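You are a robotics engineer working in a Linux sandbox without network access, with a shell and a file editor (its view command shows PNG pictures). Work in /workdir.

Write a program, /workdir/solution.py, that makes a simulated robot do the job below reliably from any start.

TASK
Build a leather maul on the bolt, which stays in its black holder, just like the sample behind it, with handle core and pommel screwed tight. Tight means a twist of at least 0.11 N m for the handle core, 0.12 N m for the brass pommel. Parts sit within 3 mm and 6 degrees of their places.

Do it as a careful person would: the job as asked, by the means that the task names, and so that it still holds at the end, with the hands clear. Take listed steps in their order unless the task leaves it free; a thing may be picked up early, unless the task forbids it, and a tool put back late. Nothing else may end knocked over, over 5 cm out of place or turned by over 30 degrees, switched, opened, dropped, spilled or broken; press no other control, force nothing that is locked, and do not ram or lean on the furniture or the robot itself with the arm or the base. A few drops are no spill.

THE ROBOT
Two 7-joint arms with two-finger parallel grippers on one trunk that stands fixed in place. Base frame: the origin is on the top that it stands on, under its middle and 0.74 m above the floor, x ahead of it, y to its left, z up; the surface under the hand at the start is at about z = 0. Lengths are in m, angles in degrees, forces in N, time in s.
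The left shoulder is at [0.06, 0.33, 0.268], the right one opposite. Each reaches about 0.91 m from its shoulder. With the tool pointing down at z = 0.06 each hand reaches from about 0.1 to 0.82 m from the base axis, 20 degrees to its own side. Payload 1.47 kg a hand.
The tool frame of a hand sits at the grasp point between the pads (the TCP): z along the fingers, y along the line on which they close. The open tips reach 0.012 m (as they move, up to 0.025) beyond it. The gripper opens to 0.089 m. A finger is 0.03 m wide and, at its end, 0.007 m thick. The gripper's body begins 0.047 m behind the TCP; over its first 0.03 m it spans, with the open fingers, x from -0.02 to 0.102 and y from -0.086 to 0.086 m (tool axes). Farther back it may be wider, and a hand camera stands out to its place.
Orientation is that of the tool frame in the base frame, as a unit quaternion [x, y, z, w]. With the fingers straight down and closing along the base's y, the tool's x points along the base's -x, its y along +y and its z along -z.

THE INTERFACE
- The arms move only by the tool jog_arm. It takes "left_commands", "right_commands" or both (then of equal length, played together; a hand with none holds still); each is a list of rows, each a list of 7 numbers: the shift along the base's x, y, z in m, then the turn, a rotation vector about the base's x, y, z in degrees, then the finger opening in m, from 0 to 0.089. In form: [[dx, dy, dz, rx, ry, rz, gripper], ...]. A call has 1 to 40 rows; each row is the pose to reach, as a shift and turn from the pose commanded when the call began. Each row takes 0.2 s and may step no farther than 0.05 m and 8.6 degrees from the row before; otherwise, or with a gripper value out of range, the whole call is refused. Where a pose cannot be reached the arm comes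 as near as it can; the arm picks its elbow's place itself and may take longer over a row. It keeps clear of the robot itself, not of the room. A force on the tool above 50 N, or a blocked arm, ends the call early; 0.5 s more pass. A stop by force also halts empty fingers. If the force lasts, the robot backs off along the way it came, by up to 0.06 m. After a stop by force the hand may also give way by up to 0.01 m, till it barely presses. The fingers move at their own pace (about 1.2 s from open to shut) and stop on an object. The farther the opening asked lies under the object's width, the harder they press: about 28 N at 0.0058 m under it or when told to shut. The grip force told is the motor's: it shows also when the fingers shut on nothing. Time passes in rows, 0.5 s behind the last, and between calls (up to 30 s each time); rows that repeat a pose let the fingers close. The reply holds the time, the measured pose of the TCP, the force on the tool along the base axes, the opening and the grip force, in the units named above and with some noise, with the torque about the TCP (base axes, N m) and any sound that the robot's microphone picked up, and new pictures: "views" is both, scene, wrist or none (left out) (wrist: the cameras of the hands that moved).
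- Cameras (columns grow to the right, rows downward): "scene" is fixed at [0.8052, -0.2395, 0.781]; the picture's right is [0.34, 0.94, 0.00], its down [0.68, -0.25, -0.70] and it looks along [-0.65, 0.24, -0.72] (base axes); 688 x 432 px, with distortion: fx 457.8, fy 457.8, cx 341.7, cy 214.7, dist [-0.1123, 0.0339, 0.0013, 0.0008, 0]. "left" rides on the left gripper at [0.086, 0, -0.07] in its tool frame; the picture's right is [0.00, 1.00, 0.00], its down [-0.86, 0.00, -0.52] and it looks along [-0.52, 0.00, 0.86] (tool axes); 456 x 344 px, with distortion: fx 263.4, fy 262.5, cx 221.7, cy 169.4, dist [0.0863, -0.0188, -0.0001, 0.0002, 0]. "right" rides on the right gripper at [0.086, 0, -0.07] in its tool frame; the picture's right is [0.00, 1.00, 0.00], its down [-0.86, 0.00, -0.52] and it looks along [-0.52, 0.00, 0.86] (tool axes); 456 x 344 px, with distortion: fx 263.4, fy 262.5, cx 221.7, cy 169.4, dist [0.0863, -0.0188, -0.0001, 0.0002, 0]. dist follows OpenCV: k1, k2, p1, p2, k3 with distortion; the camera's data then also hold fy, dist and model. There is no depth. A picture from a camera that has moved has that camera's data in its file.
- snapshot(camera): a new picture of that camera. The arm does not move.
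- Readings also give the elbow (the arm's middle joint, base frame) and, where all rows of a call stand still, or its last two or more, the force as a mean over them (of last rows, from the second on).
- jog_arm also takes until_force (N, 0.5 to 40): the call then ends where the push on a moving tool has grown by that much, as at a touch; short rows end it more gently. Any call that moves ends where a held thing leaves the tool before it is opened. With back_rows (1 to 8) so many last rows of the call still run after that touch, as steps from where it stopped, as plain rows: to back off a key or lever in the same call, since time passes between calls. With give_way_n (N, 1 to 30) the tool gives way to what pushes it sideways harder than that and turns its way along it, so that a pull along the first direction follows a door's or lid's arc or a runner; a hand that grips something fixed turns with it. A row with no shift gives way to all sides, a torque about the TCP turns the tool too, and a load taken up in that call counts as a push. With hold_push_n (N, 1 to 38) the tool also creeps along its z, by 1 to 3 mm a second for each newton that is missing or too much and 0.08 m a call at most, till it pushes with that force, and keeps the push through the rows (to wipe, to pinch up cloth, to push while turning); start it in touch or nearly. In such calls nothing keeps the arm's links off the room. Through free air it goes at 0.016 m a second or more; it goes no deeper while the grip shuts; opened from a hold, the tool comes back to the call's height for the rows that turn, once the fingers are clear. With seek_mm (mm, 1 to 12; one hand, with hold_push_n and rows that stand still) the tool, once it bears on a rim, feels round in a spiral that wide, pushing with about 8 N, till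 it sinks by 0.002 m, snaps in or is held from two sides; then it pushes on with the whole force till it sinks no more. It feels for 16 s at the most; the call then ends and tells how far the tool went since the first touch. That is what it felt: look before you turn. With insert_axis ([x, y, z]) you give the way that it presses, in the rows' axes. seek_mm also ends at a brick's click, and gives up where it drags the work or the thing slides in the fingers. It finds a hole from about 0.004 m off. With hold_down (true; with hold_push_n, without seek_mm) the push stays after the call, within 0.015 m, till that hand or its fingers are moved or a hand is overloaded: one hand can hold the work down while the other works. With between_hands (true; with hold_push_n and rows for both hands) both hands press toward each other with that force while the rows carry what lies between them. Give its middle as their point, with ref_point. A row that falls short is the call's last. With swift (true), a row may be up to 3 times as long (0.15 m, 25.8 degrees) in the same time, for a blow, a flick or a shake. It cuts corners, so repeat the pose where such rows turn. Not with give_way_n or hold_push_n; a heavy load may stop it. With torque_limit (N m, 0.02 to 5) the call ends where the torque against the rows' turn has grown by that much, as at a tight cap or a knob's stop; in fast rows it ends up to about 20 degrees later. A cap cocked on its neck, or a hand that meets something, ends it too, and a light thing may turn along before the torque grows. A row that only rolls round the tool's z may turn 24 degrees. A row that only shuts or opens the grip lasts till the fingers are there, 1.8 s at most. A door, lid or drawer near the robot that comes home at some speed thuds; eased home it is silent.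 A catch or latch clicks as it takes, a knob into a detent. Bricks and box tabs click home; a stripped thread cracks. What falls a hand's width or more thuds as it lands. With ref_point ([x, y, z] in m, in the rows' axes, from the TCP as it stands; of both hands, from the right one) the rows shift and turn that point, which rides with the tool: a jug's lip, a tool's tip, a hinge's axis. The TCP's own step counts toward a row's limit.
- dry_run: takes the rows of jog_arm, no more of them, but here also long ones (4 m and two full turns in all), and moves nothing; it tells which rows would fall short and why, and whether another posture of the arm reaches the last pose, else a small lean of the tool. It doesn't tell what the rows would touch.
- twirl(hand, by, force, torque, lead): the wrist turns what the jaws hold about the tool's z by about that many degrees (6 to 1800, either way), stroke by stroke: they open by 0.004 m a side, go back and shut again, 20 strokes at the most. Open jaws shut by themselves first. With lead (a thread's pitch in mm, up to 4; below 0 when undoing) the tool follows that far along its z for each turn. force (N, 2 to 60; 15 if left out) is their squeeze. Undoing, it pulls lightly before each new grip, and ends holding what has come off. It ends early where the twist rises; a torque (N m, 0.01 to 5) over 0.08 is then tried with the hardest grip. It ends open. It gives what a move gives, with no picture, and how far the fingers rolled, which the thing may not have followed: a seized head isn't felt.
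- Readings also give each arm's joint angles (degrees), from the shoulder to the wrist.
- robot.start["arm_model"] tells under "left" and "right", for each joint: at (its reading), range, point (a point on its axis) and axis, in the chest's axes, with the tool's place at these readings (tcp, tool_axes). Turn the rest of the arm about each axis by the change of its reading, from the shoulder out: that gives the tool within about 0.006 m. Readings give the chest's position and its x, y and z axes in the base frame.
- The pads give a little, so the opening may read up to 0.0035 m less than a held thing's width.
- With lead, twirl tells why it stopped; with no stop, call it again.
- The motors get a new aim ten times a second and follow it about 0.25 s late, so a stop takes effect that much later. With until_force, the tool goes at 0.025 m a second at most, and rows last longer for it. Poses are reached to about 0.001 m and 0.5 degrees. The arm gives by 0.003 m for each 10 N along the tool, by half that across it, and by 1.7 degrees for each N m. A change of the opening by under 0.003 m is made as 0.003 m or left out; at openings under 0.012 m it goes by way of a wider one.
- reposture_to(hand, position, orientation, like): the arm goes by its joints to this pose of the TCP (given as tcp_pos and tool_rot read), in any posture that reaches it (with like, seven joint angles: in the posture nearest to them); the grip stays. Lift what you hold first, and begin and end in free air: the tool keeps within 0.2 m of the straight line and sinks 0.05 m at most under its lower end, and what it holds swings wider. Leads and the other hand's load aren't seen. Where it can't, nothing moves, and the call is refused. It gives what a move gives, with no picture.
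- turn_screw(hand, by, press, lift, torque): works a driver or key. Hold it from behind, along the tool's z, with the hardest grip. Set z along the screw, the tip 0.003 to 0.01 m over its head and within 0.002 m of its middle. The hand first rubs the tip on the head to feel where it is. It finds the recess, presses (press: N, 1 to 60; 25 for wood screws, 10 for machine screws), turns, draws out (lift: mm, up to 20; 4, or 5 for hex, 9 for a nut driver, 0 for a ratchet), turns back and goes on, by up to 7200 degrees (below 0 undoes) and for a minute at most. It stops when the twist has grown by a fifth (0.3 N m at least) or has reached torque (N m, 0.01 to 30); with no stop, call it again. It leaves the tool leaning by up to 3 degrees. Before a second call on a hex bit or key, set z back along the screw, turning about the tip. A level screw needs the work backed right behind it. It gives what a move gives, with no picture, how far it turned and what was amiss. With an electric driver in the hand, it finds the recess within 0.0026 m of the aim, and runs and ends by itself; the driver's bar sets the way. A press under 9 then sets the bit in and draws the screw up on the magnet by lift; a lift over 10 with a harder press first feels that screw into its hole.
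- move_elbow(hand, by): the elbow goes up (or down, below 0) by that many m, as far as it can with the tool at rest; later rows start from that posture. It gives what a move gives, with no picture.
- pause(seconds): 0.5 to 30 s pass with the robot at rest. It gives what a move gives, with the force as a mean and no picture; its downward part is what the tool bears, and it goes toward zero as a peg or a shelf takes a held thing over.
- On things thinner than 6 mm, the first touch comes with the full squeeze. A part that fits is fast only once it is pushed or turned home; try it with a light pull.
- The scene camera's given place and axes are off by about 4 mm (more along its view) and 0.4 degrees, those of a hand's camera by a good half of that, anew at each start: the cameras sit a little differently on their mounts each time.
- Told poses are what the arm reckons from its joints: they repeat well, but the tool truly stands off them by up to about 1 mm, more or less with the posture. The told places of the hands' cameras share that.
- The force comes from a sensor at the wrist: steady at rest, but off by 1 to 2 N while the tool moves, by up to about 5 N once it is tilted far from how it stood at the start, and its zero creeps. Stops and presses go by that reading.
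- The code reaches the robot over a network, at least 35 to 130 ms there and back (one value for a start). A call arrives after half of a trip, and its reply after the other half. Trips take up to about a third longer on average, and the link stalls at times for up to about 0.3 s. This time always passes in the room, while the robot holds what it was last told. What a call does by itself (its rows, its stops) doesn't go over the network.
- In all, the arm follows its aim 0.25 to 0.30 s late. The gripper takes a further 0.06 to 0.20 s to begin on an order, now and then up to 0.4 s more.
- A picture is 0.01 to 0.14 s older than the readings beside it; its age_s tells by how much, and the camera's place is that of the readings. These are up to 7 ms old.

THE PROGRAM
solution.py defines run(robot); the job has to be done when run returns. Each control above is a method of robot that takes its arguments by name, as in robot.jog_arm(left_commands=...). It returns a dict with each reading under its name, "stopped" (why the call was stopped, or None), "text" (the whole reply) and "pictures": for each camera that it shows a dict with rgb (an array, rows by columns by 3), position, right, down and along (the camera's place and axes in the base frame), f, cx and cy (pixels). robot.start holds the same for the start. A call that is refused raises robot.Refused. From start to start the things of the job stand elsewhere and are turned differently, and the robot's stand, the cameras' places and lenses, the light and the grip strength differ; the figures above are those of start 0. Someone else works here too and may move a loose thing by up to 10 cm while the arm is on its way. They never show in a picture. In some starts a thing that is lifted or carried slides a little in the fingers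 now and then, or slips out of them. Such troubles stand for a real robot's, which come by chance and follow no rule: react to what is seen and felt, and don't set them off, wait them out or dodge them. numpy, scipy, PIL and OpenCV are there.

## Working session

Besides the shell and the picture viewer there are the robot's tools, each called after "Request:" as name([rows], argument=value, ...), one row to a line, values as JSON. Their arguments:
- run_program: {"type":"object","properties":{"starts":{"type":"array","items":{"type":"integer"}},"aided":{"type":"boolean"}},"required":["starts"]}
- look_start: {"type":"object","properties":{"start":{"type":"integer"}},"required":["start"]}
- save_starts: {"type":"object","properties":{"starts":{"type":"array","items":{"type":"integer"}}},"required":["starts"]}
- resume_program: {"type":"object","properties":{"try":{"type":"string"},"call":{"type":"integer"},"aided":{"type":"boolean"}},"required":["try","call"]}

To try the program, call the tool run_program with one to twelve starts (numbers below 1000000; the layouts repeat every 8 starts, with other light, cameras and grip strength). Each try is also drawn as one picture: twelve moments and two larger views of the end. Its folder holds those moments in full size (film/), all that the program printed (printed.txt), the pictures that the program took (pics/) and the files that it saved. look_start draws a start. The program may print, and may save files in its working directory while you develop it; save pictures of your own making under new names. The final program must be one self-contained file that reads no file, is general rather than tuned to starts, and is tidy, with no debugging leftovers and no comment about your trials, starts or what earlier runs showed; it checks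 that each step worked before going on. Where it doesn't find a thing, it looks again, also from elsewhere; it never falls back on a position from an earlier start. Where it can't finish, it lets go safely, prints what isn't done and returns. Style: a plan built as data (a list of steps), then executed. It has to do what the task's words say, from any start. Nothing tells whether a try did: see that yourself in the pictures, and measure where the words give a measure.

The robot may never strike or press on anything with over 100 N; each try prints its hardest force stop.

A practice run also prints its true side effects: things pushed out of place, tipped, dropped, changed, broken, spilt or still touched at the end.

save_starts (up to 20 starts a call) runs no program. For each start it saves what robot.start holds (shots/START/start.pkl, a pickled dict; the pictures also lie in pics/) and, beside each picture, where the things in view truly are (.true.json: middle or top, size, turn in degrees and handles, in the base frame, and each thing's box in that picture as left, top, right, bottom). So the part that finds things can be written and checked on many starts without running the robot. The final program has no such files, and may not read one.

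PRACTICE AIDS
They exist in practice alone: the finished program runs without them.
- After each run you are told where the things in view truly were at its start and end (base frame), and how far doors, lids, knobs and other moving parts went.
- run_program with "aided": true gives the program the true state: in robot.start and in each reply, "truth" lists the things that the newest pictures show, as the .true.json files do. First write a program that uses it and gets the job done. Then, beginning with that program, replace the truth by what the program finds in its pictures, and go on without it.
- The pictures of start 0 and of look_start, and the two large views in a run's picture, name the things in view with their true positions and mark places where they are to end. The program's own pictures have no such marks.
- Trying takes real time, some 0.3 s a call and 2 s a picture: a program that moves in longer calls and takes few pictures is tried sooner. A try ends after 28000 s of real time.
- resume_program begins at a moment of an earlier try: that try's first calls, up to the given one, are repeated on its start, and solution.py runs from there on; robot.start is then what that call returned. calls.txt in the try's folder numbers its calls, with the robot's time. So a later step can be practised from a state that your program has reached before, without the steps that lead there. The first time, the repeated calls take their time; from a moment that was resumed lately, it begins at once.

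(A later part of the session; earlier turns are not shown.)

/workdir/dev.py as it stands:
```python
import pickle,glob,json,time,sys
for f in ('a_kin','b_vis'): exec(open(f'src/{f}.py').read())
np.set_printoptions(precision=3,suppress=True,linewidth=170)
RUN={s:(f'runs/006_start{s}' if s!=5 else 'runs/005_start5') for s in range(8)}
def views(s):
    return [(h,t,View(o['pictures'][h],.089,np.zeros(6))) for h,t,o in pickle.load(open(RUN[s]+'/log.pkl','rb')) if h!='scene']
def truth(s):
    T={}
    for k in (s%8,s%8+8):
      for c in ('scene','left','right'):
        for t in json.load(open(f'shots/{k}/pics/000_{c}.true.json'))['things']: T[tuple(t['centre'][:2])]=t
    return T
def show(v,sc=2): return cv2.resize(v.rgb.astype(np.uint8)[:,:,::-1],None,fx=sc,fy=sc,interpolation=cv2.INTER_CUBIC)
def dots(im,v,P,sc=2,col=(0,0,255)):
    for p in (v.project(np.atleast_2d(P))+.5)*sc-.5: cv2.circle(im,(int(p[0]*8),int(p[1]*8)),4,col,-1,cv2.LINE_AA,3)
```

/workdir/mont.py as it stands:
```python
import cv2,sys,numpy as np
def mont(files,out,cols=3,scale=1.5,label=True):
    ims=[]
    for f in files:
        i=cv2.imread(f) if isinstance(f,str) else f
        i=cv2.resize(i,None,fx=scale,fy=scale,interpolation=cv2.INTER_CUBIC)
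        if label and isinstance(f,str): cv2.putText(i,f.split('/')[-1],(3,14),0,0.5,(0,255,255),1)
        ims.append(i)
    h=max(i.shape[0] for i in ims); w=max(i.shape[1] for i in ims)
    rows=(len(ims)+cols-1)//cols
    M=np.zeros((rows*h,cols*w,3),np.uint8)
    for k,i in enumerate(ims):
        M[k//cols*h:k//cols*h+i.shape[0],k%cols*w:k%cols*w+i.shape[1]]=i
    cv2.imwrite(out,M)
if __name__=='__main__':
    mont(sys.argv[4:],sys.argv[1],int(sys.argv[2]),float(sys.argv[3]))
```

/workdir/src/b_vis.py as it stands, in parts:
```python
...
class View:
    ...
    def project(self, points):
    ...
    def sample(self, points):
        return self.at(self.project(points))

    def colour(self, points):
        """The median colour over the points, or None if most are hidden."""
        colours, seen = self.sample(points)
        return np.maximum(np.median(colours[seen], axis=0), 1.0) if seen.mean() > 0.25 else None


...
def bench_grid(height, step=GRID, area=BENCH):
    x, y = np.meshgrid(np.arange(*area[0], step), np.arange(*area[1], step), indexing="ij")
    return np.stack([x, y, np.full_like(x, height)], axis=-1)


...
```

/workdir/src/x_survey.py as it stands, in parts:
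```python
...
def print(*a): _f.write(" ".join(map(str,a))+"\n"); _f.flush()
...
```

View /workdir/start0/pics/000_scene.png

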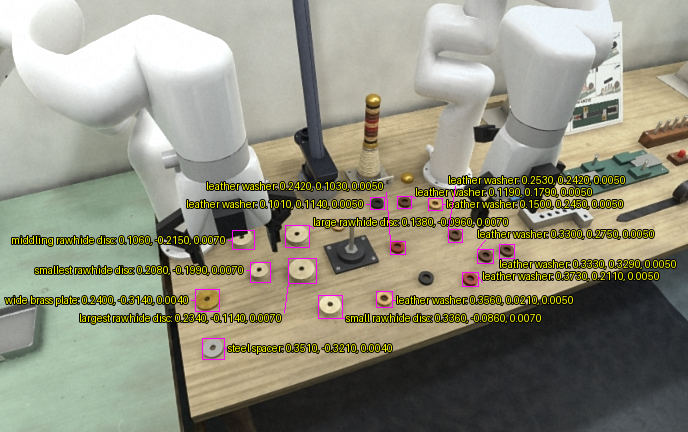

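```bash
cd /workdir; cat t_det.py; cat t_col2.py; ls runs runs/006_start0 runs/006_start0/pics; python3 - <<'E'
exec(open('dev.py').read())
from mont import mont
V=views(0)
print([(h,t) for h,t,v in V])
mont([show(v,1) for h,t,v in V],'tmp/m.png',4,1.0)
E
```

```text
from dev import *
from mont import mont
ims=[]
for s,k in ((1,0),(1,1),(5,7),(3,8),(6,2),(7,5)):
    h,t,v=views(s)[k]; im=show(v,1.4); im[cv2.resize(v.free,im.shape[1::-1])<.5]//=2
    t0=time.time();C=list(round_things(v));t1=time.time()
    for xy,r,sc in C:
        best=max(((fit_shape([v],S,[*xy,0]),S) for S in set(SHAPES.values()) if abs(S.profile[-1 if S.bore else 0][0]-r)<0.0035),key=lambda a:a[0].score)
        f,S=best
        dots(im,v,outline(v,S,f.foot)[0],1.4,(0,0,255) if f.score>.5 else (255,0,0))
        p=v.project(f.foot)*1.4
        cv2.putText(im,'%d %d %d'%(sc*100,f.score*100,S.radius*2000),(int(p[0]-30),int(p[1]-22)),0,.42,(255,255,0),1)
    print(len(C),t1-t0,time.time()-t1); ims.append(im)
mont(ims,'tmp/a.png',3,1)
from dev import *
D=pickle.load(open('tmp/det.pkl','rb'))
im=np.full((800,1800,3),255,np.uint8)
for s,h,t,foot,score,seen,swell,r,H,sc,top,wood,ob in D:
    l=np.log(top/wood); c=tuple(int(x) for x in top[::-1])
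    good=sc>.6 and score>.5
    for k,(x,y) in enumerate(((l[0]-l[1],l[2]-l[1]),(l[0]-l[1],l[1]*.6))):
        p=(int(250+x*500+900*k),int(250-y*330)); cv2.circle(im,p,4,c,-1 if good else 1)
        if good and H==0.02: cv2.circle(im,p,6,(255,0,0),1)
for k in (0,1):
  for x in np.arange(-.4,1.3,.2): cv2.line(im,(int(250+x*500+900*k),0),(int(250+x*500+900*k),800),(200,200,200),1); cv2.putText(im,'%.1f'%x,(int(250+x*500+900*k),790),0,.4,0)
  for y in np.arange(-1.6,.8,.2): cv2.line(im,(900*k,int(250-y*330)),(900*k+890,int(250-y*330)),(200,200,200),1); cv2.putText(im,'%.2f'%(y/(1,.6)[k]),(900*k,int(250-y*330)),0,.4,0)
cv2.imwrite('tmp/a.png',im)
import collections
sw=collections.defaultdict(list)
for s,h,t,foot,score,seen,swell,r,H,sc,top,wood,ob in D:
    T=truth(s) if 0 else None
    if sc>.6 and score>.5: sw[(r,H)].append((swell*1000,score,sc))
for k in sorted(sw): a=np.array(sw[k]);print(k,len(a),a.mean(0),a.std(0))
runs:
002_start1
003_start0
004_start0
005_start5
006_start0
006_start1
006_start2
006_start3
006_start4
006_start6
006_start7

runs/006_start0:
calls.txt
dbg.txt
film
film.png
log.pkl
pics
printed.txt
solution.py

runs/006_start0/pics:
000_left.json
000_left.png
000_right.json
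000_right.png
000_scene.json
000_scene.png
010_right.json
010_right.png
013_right.json
013_right.png
017_right.json
017_right.png
019_right.json
019_right.png
023_right.json
023_right.png
025_right.json
025_right.png
028_right.json
028_right.png
034_scene.json
034_scene.png
039_left.json
039_left.png
046_left.json
046_left.png
050_left.json
050_left.png
053_left.json
053_left.png
056_left.json
056_left.png
058_left.json
058_left.png
061_left.json
061_left.png
[('right', 0), ('right', 1), ('right', 2), ('right', 3), ('right', 10), ('right', 11), ('right', 12), ('left', 0), ('left', 1), ('left', 2), ('left', 3), ('left', 10), ('left', 11), ('left', 12)]
```

View /workdir/tmp/m.png

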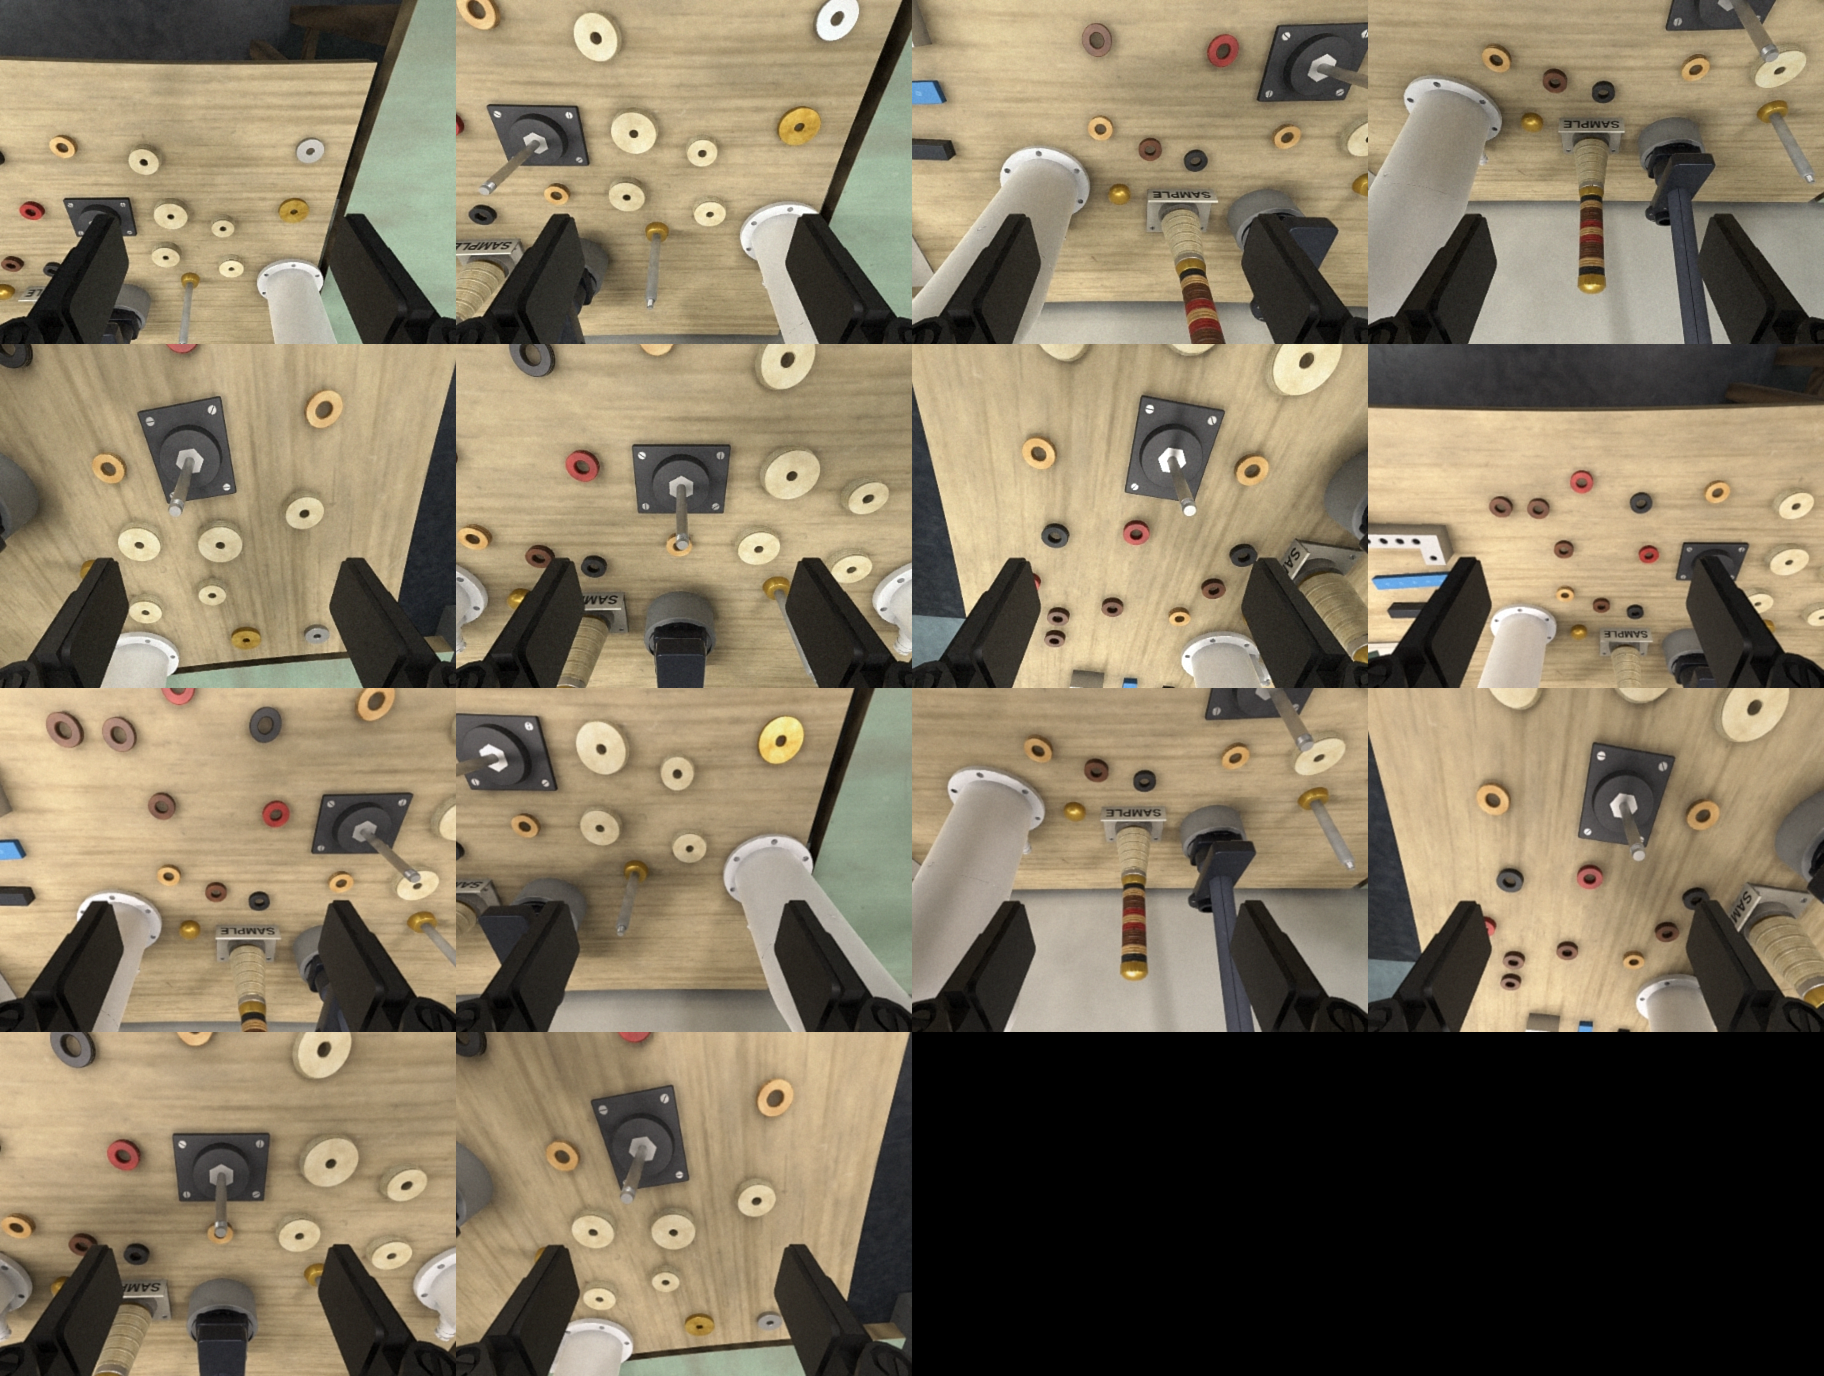

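```bash
cd /workdir; python3 - <<'E'
exec(open('dev.py').read())
from mont import mont
ims=[]
for s in range(8):
    V=views(s)
    for h,t,v in V:
        if t==3 and h==('left','right')[s%2]:
            im=v.rgb.astype(np.uint8)[70:344,150:300,::-1].copy(); ims.append(im)
mont(ims,'tmp/m.png',4,2.6)
E
```

```text
(no output)
```

View /workdir/tmp/m.png

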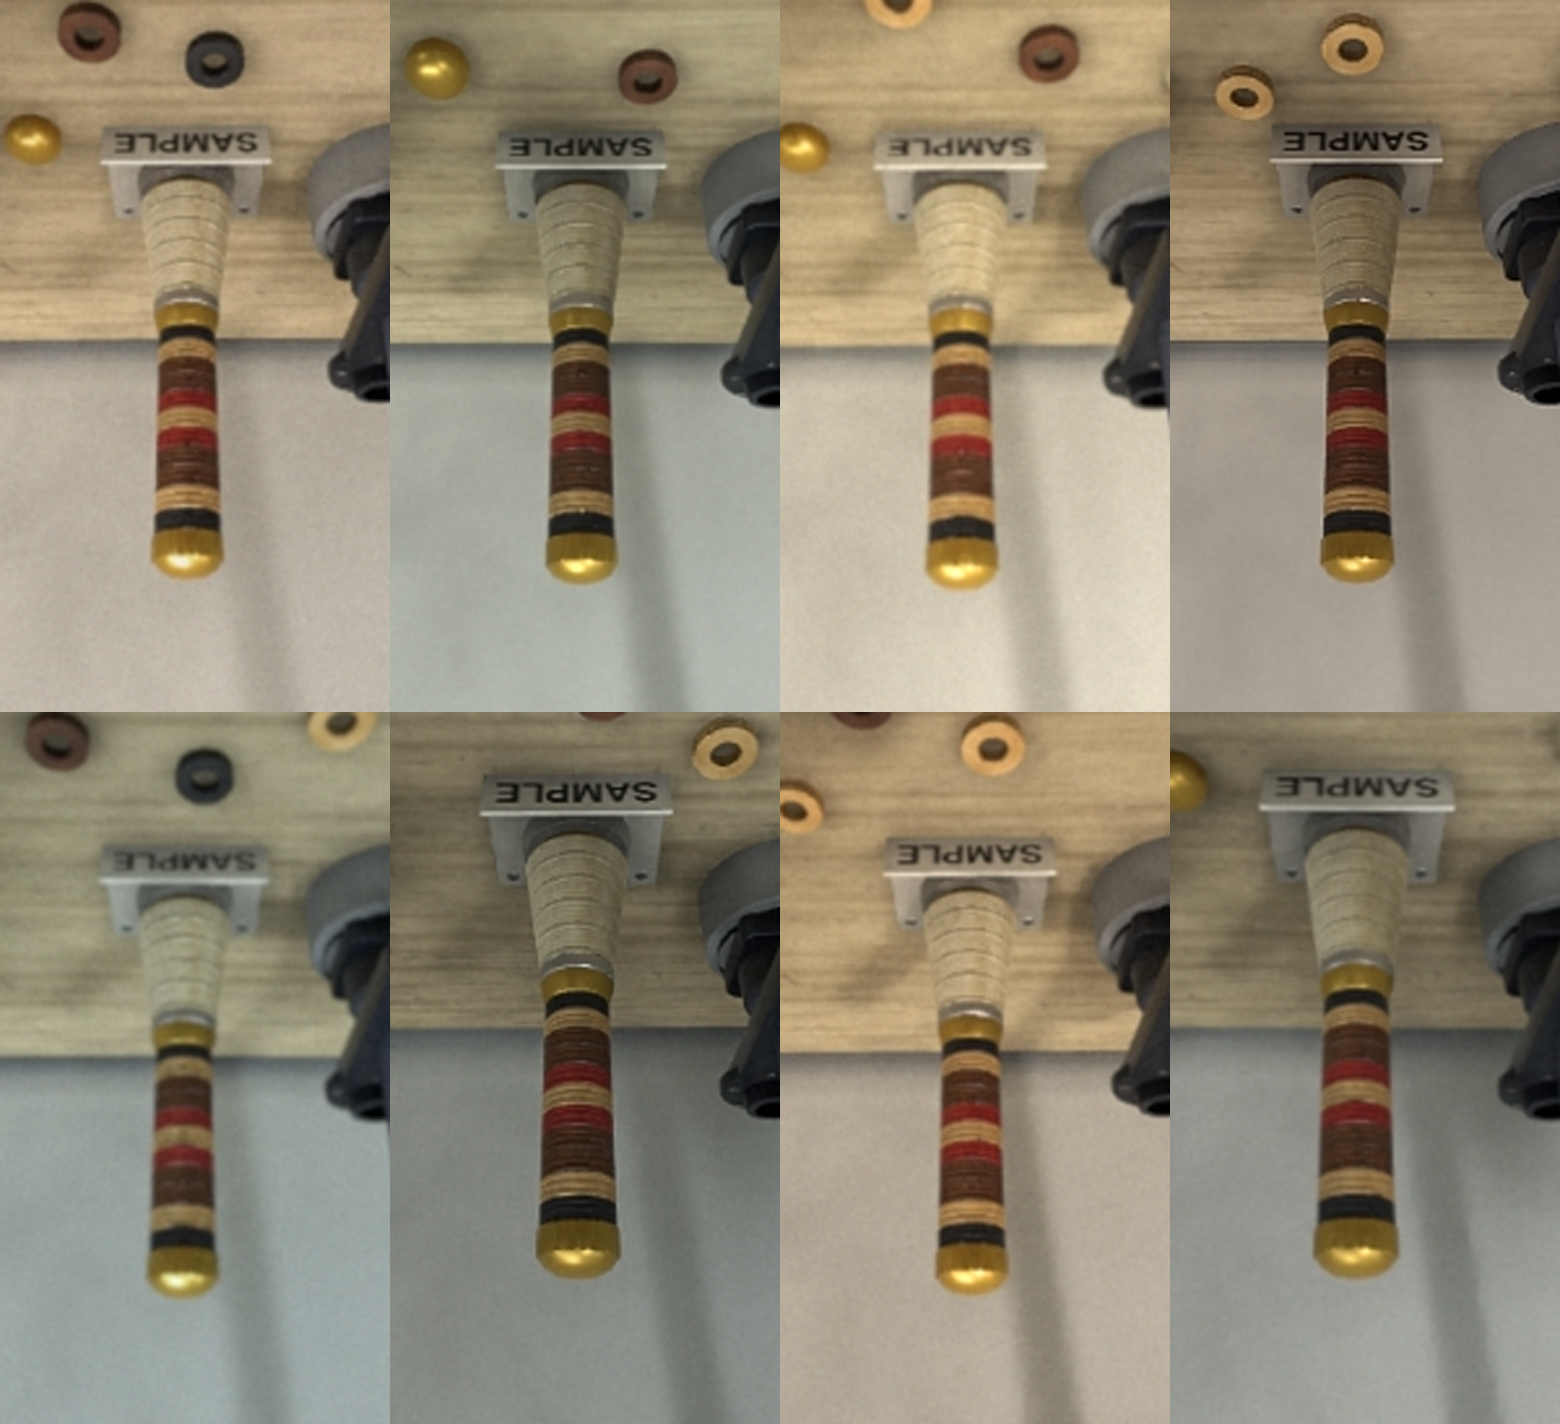

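```bash
cd /workdir; cat > t_s.py <<'E'
exec(open('dev.py').read())
from mont import mont
def brass_map(view):
    wood=view.colour(bench_grid(0,0.005,((0.08,0.42),(-0.34,0.36))))
    if wood is None:
        c,s=view.sample(bench_grid(0,0.005,((0.08,0.42),(-0.34,0.36)))); wood=np.median(c[s],axis=0)
    l=np.log(np.maximum(cv2.GaussianBlur(view.rgb,None,0.8),4)/wood)
    return l[...,0]-l[...,1],l[...,2]-l[...,1],l[...,1]
ims=[]
for s in range(8):
    for h,t,v in views(s):
        if t==3 and h==('left','right')[s%2]:
            a,b,L=brass_map(v)
            m=np.clip((-b-0.15)/0.3,0,1)*np.clip((0.4-a)/0.15,0,1)
            ims.append(np.dstack([m*255]*3).astype(np.uint8))
mont(ims,'tmp/m.png',4,1)
E
python3 t_s.py
```

```text
(no output)
```

View /workdir/tmp/m.png

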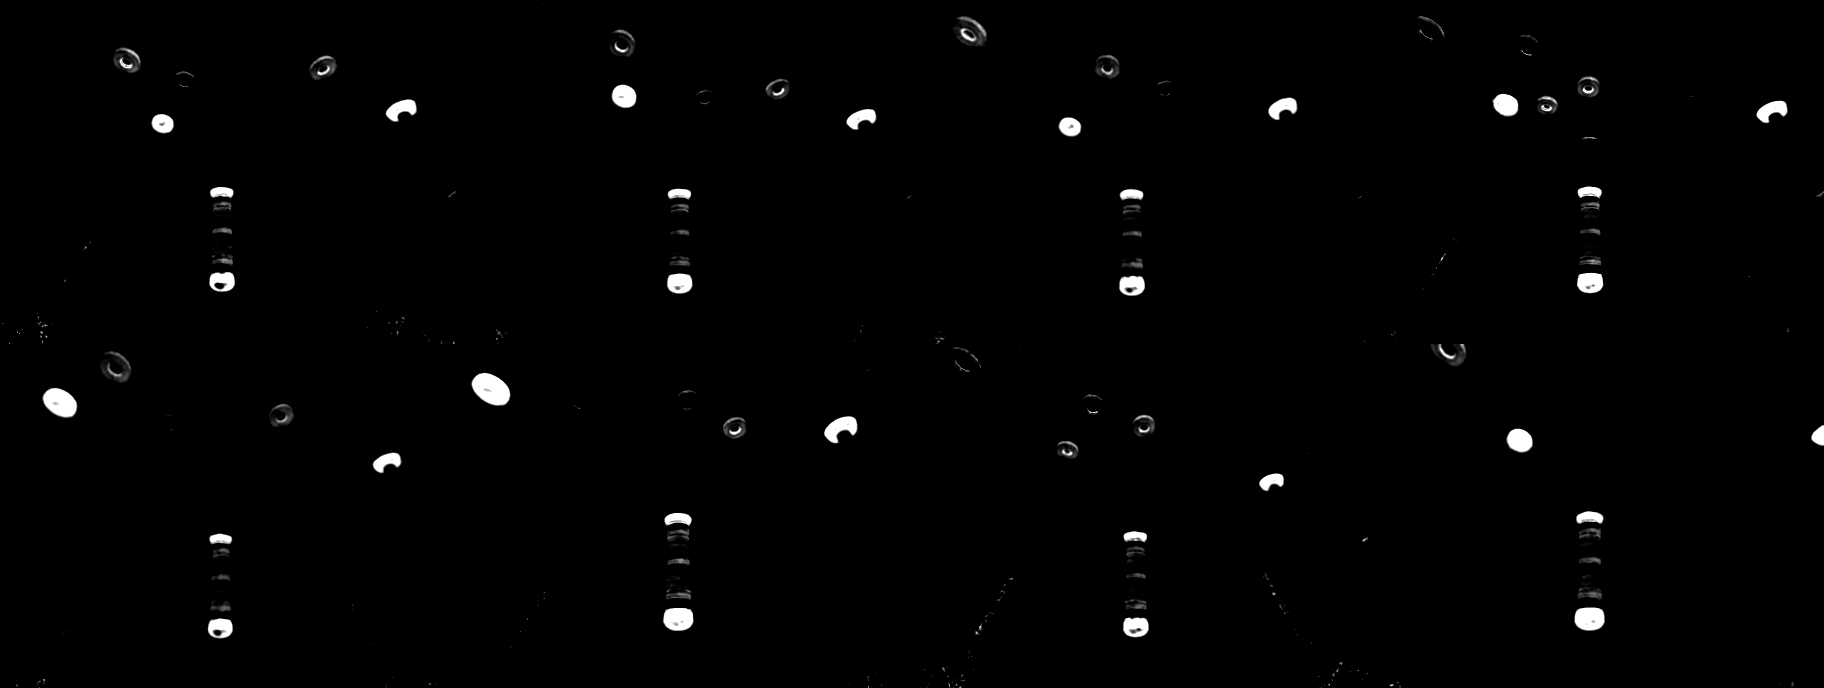

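```bash
cd /workdir; python3 - <<'E'
exec(open('dev.py').read())
for s in (0,3,5):
  for h,t,v in views(s):
    c,se=v.sample(bench_grid(0,0.005,((0.05,0.43),(-0.36,0.36)))); w=np.median(c[se],axis=0); l=np.log(w)
    print(s,h,t,w,np.array([l[0]-l[1],l[2]-l[1]]),round(se.mean(),2))
E
python3 - <<'E'
import os; os.chdir('/workdir')
exec(open('dev.py').read())
from mont import mont
ims=[]
for s in (0,5):
  V=views(s)
  for k in (4,5,6):
    h,t,v=V[k]
    g=bench_grid(0.01,0.002,((0.18,0.3),(-0.05,0.05))); c,se=v.sample(g); d=(c.sum(2)<200)&se; xy=g[d].mean(0)
    p=v.project(np.array([*xy[:2],0.05])).astype(int)
    ims.append(v.rgb.astype(np.uint8)[max(p[1]-80,0):p[1]+80,p[0]-70:p[0]+70,::-1].copy())
mont(ims,'tmp/m.png',3,4)
E
```

```text
0 right 0 [188.827 169.93  132.485] [ 0.105 -0.249] 0.6
0 right 1 [187.198 168.291 130.598] [ 0.106 -0.254] 0.52
0 right 2 [170.137 153.224 119.35 ] [ 0.105 -0.25 ] 0.39
0 right 3 [161.971 145.317 113.072] [ 0.108 -0.251] 0.31
0 right 10 [176.788 159.097 124.007] [ 0.105 -0.249] 0.55
0 right 11 [181.187 162.853 126.569] [ 0.107 -0.252] 0.5
0 right 12 [199.99  180.001 141.922] [ 0.105 -0.238] 0.55
0 left 0 [200.54  175.962 138.166] [ 0.131 -0.242] 0.61
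0 left 1 [186.911 163.581 127.931] [ 0.133 -0.246] 0.53
0 left 2 [166.412 146.126 112.296] [ 0.13  -0.263] 0.39
0 left 3 [169.175 147.841 114.83 ] [ 0.135 -0.253] 0.31
0 left 10 [182.242 159.62  124.62 ] [ 0.133 -0.248] 0.55
0 left 11 [168.399 147.306 113.632] [ 0.134 -0.26 ] 0.5
0 left 12 [176.308 154.639 120.122] [ 0.131 -0.253] 0.55
3 right 0 [148.003 128.74   98.331] [ 0.139 -0.269] 0.59
3 right 1 [157.47  136.847 104.551] [ 0.14  -0.269] 0.52
3 right 2 [151.964 132.738 101.639] [ 0.135 -0.267] 0.39
3 right 3 [152.438 132.815 102.136] [ 0.138 -0.263] 0.31
3 right 10 [155.649 135.881 104.466] [ 0.136 -0.263] 0.55
3 right 11 [152.518 132.964 101.735] [ 0.137 -0.268] 0.5
3 right 12 [172.123 150.677 117.326] [ 0.133 -0.25 ] 0.55
3 left 0 [189.175 179.446 145.569] [ 0.053 -0.209] 0.61
3 left 1 [179.673 169.745 136.767] [ 0.057 -0.216] 0.53
3 left 2 [172.692 163.403 130.3  ] [ 0.055 -0.226] 0.38
3 left 3 [187.016 176.851 142.063] [ 0.056 -0.219] 0.3
3 left 10 [209.449 198.622 161.118] [ 0.053 -0.209] 0.55
3 left 11 [168.936 159.838 127.914] [ 0.055 -0.223] 0.5
3 left 12 [164.358 155.67  124.904] [ 0.054 -0.22 ] 0.55
5 right 0 [121.095 113.407  89.795] [ 0.066 -0.233] 0.59
5 right 1 [132.727 124.429  98.881] [ 0.065 -0.23 ] 0.52
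5 right 2 [117.797 110.593  87.916] [ 0.063 -0.229] 0.39
5 right 3 [129.215 120.858  96.328] [ 0.067 -0.227] 0.31
5 right 10 [133.606 125.582 100.362] [ 0.062 -0.224] 0.55
5 right 11 [122.847 114.961  91.091] [ 0.066 -0.233] 0.5
5 right 12 [131.811 123.254  97.678] [ 0.067 -0.233] 0.55
5 left 0 [140.841 135.025 110.888] [ 0.042 -0.197] 0.61
5 left 1 [147.632 141.181 117.264] [ 0.045 -0.186] 0.53
5 left 2 [142.533 137.265 113.569] [ 0.038 -0.19 ] 0.38
5 left 3 [136.512 131.23  110.034] [ 0.039 -0.176] 0.31
5 left 10 [153.059 146.472 121.608] [ 0.044 -0.186] 0.55
5 left 11 [136.702 131.107 108.13 ] [ 0.042 -0.193] 0.5
5 left 12 [151.203 145.753 120.573] [ 0.037 -0.19 ] 0.56
```

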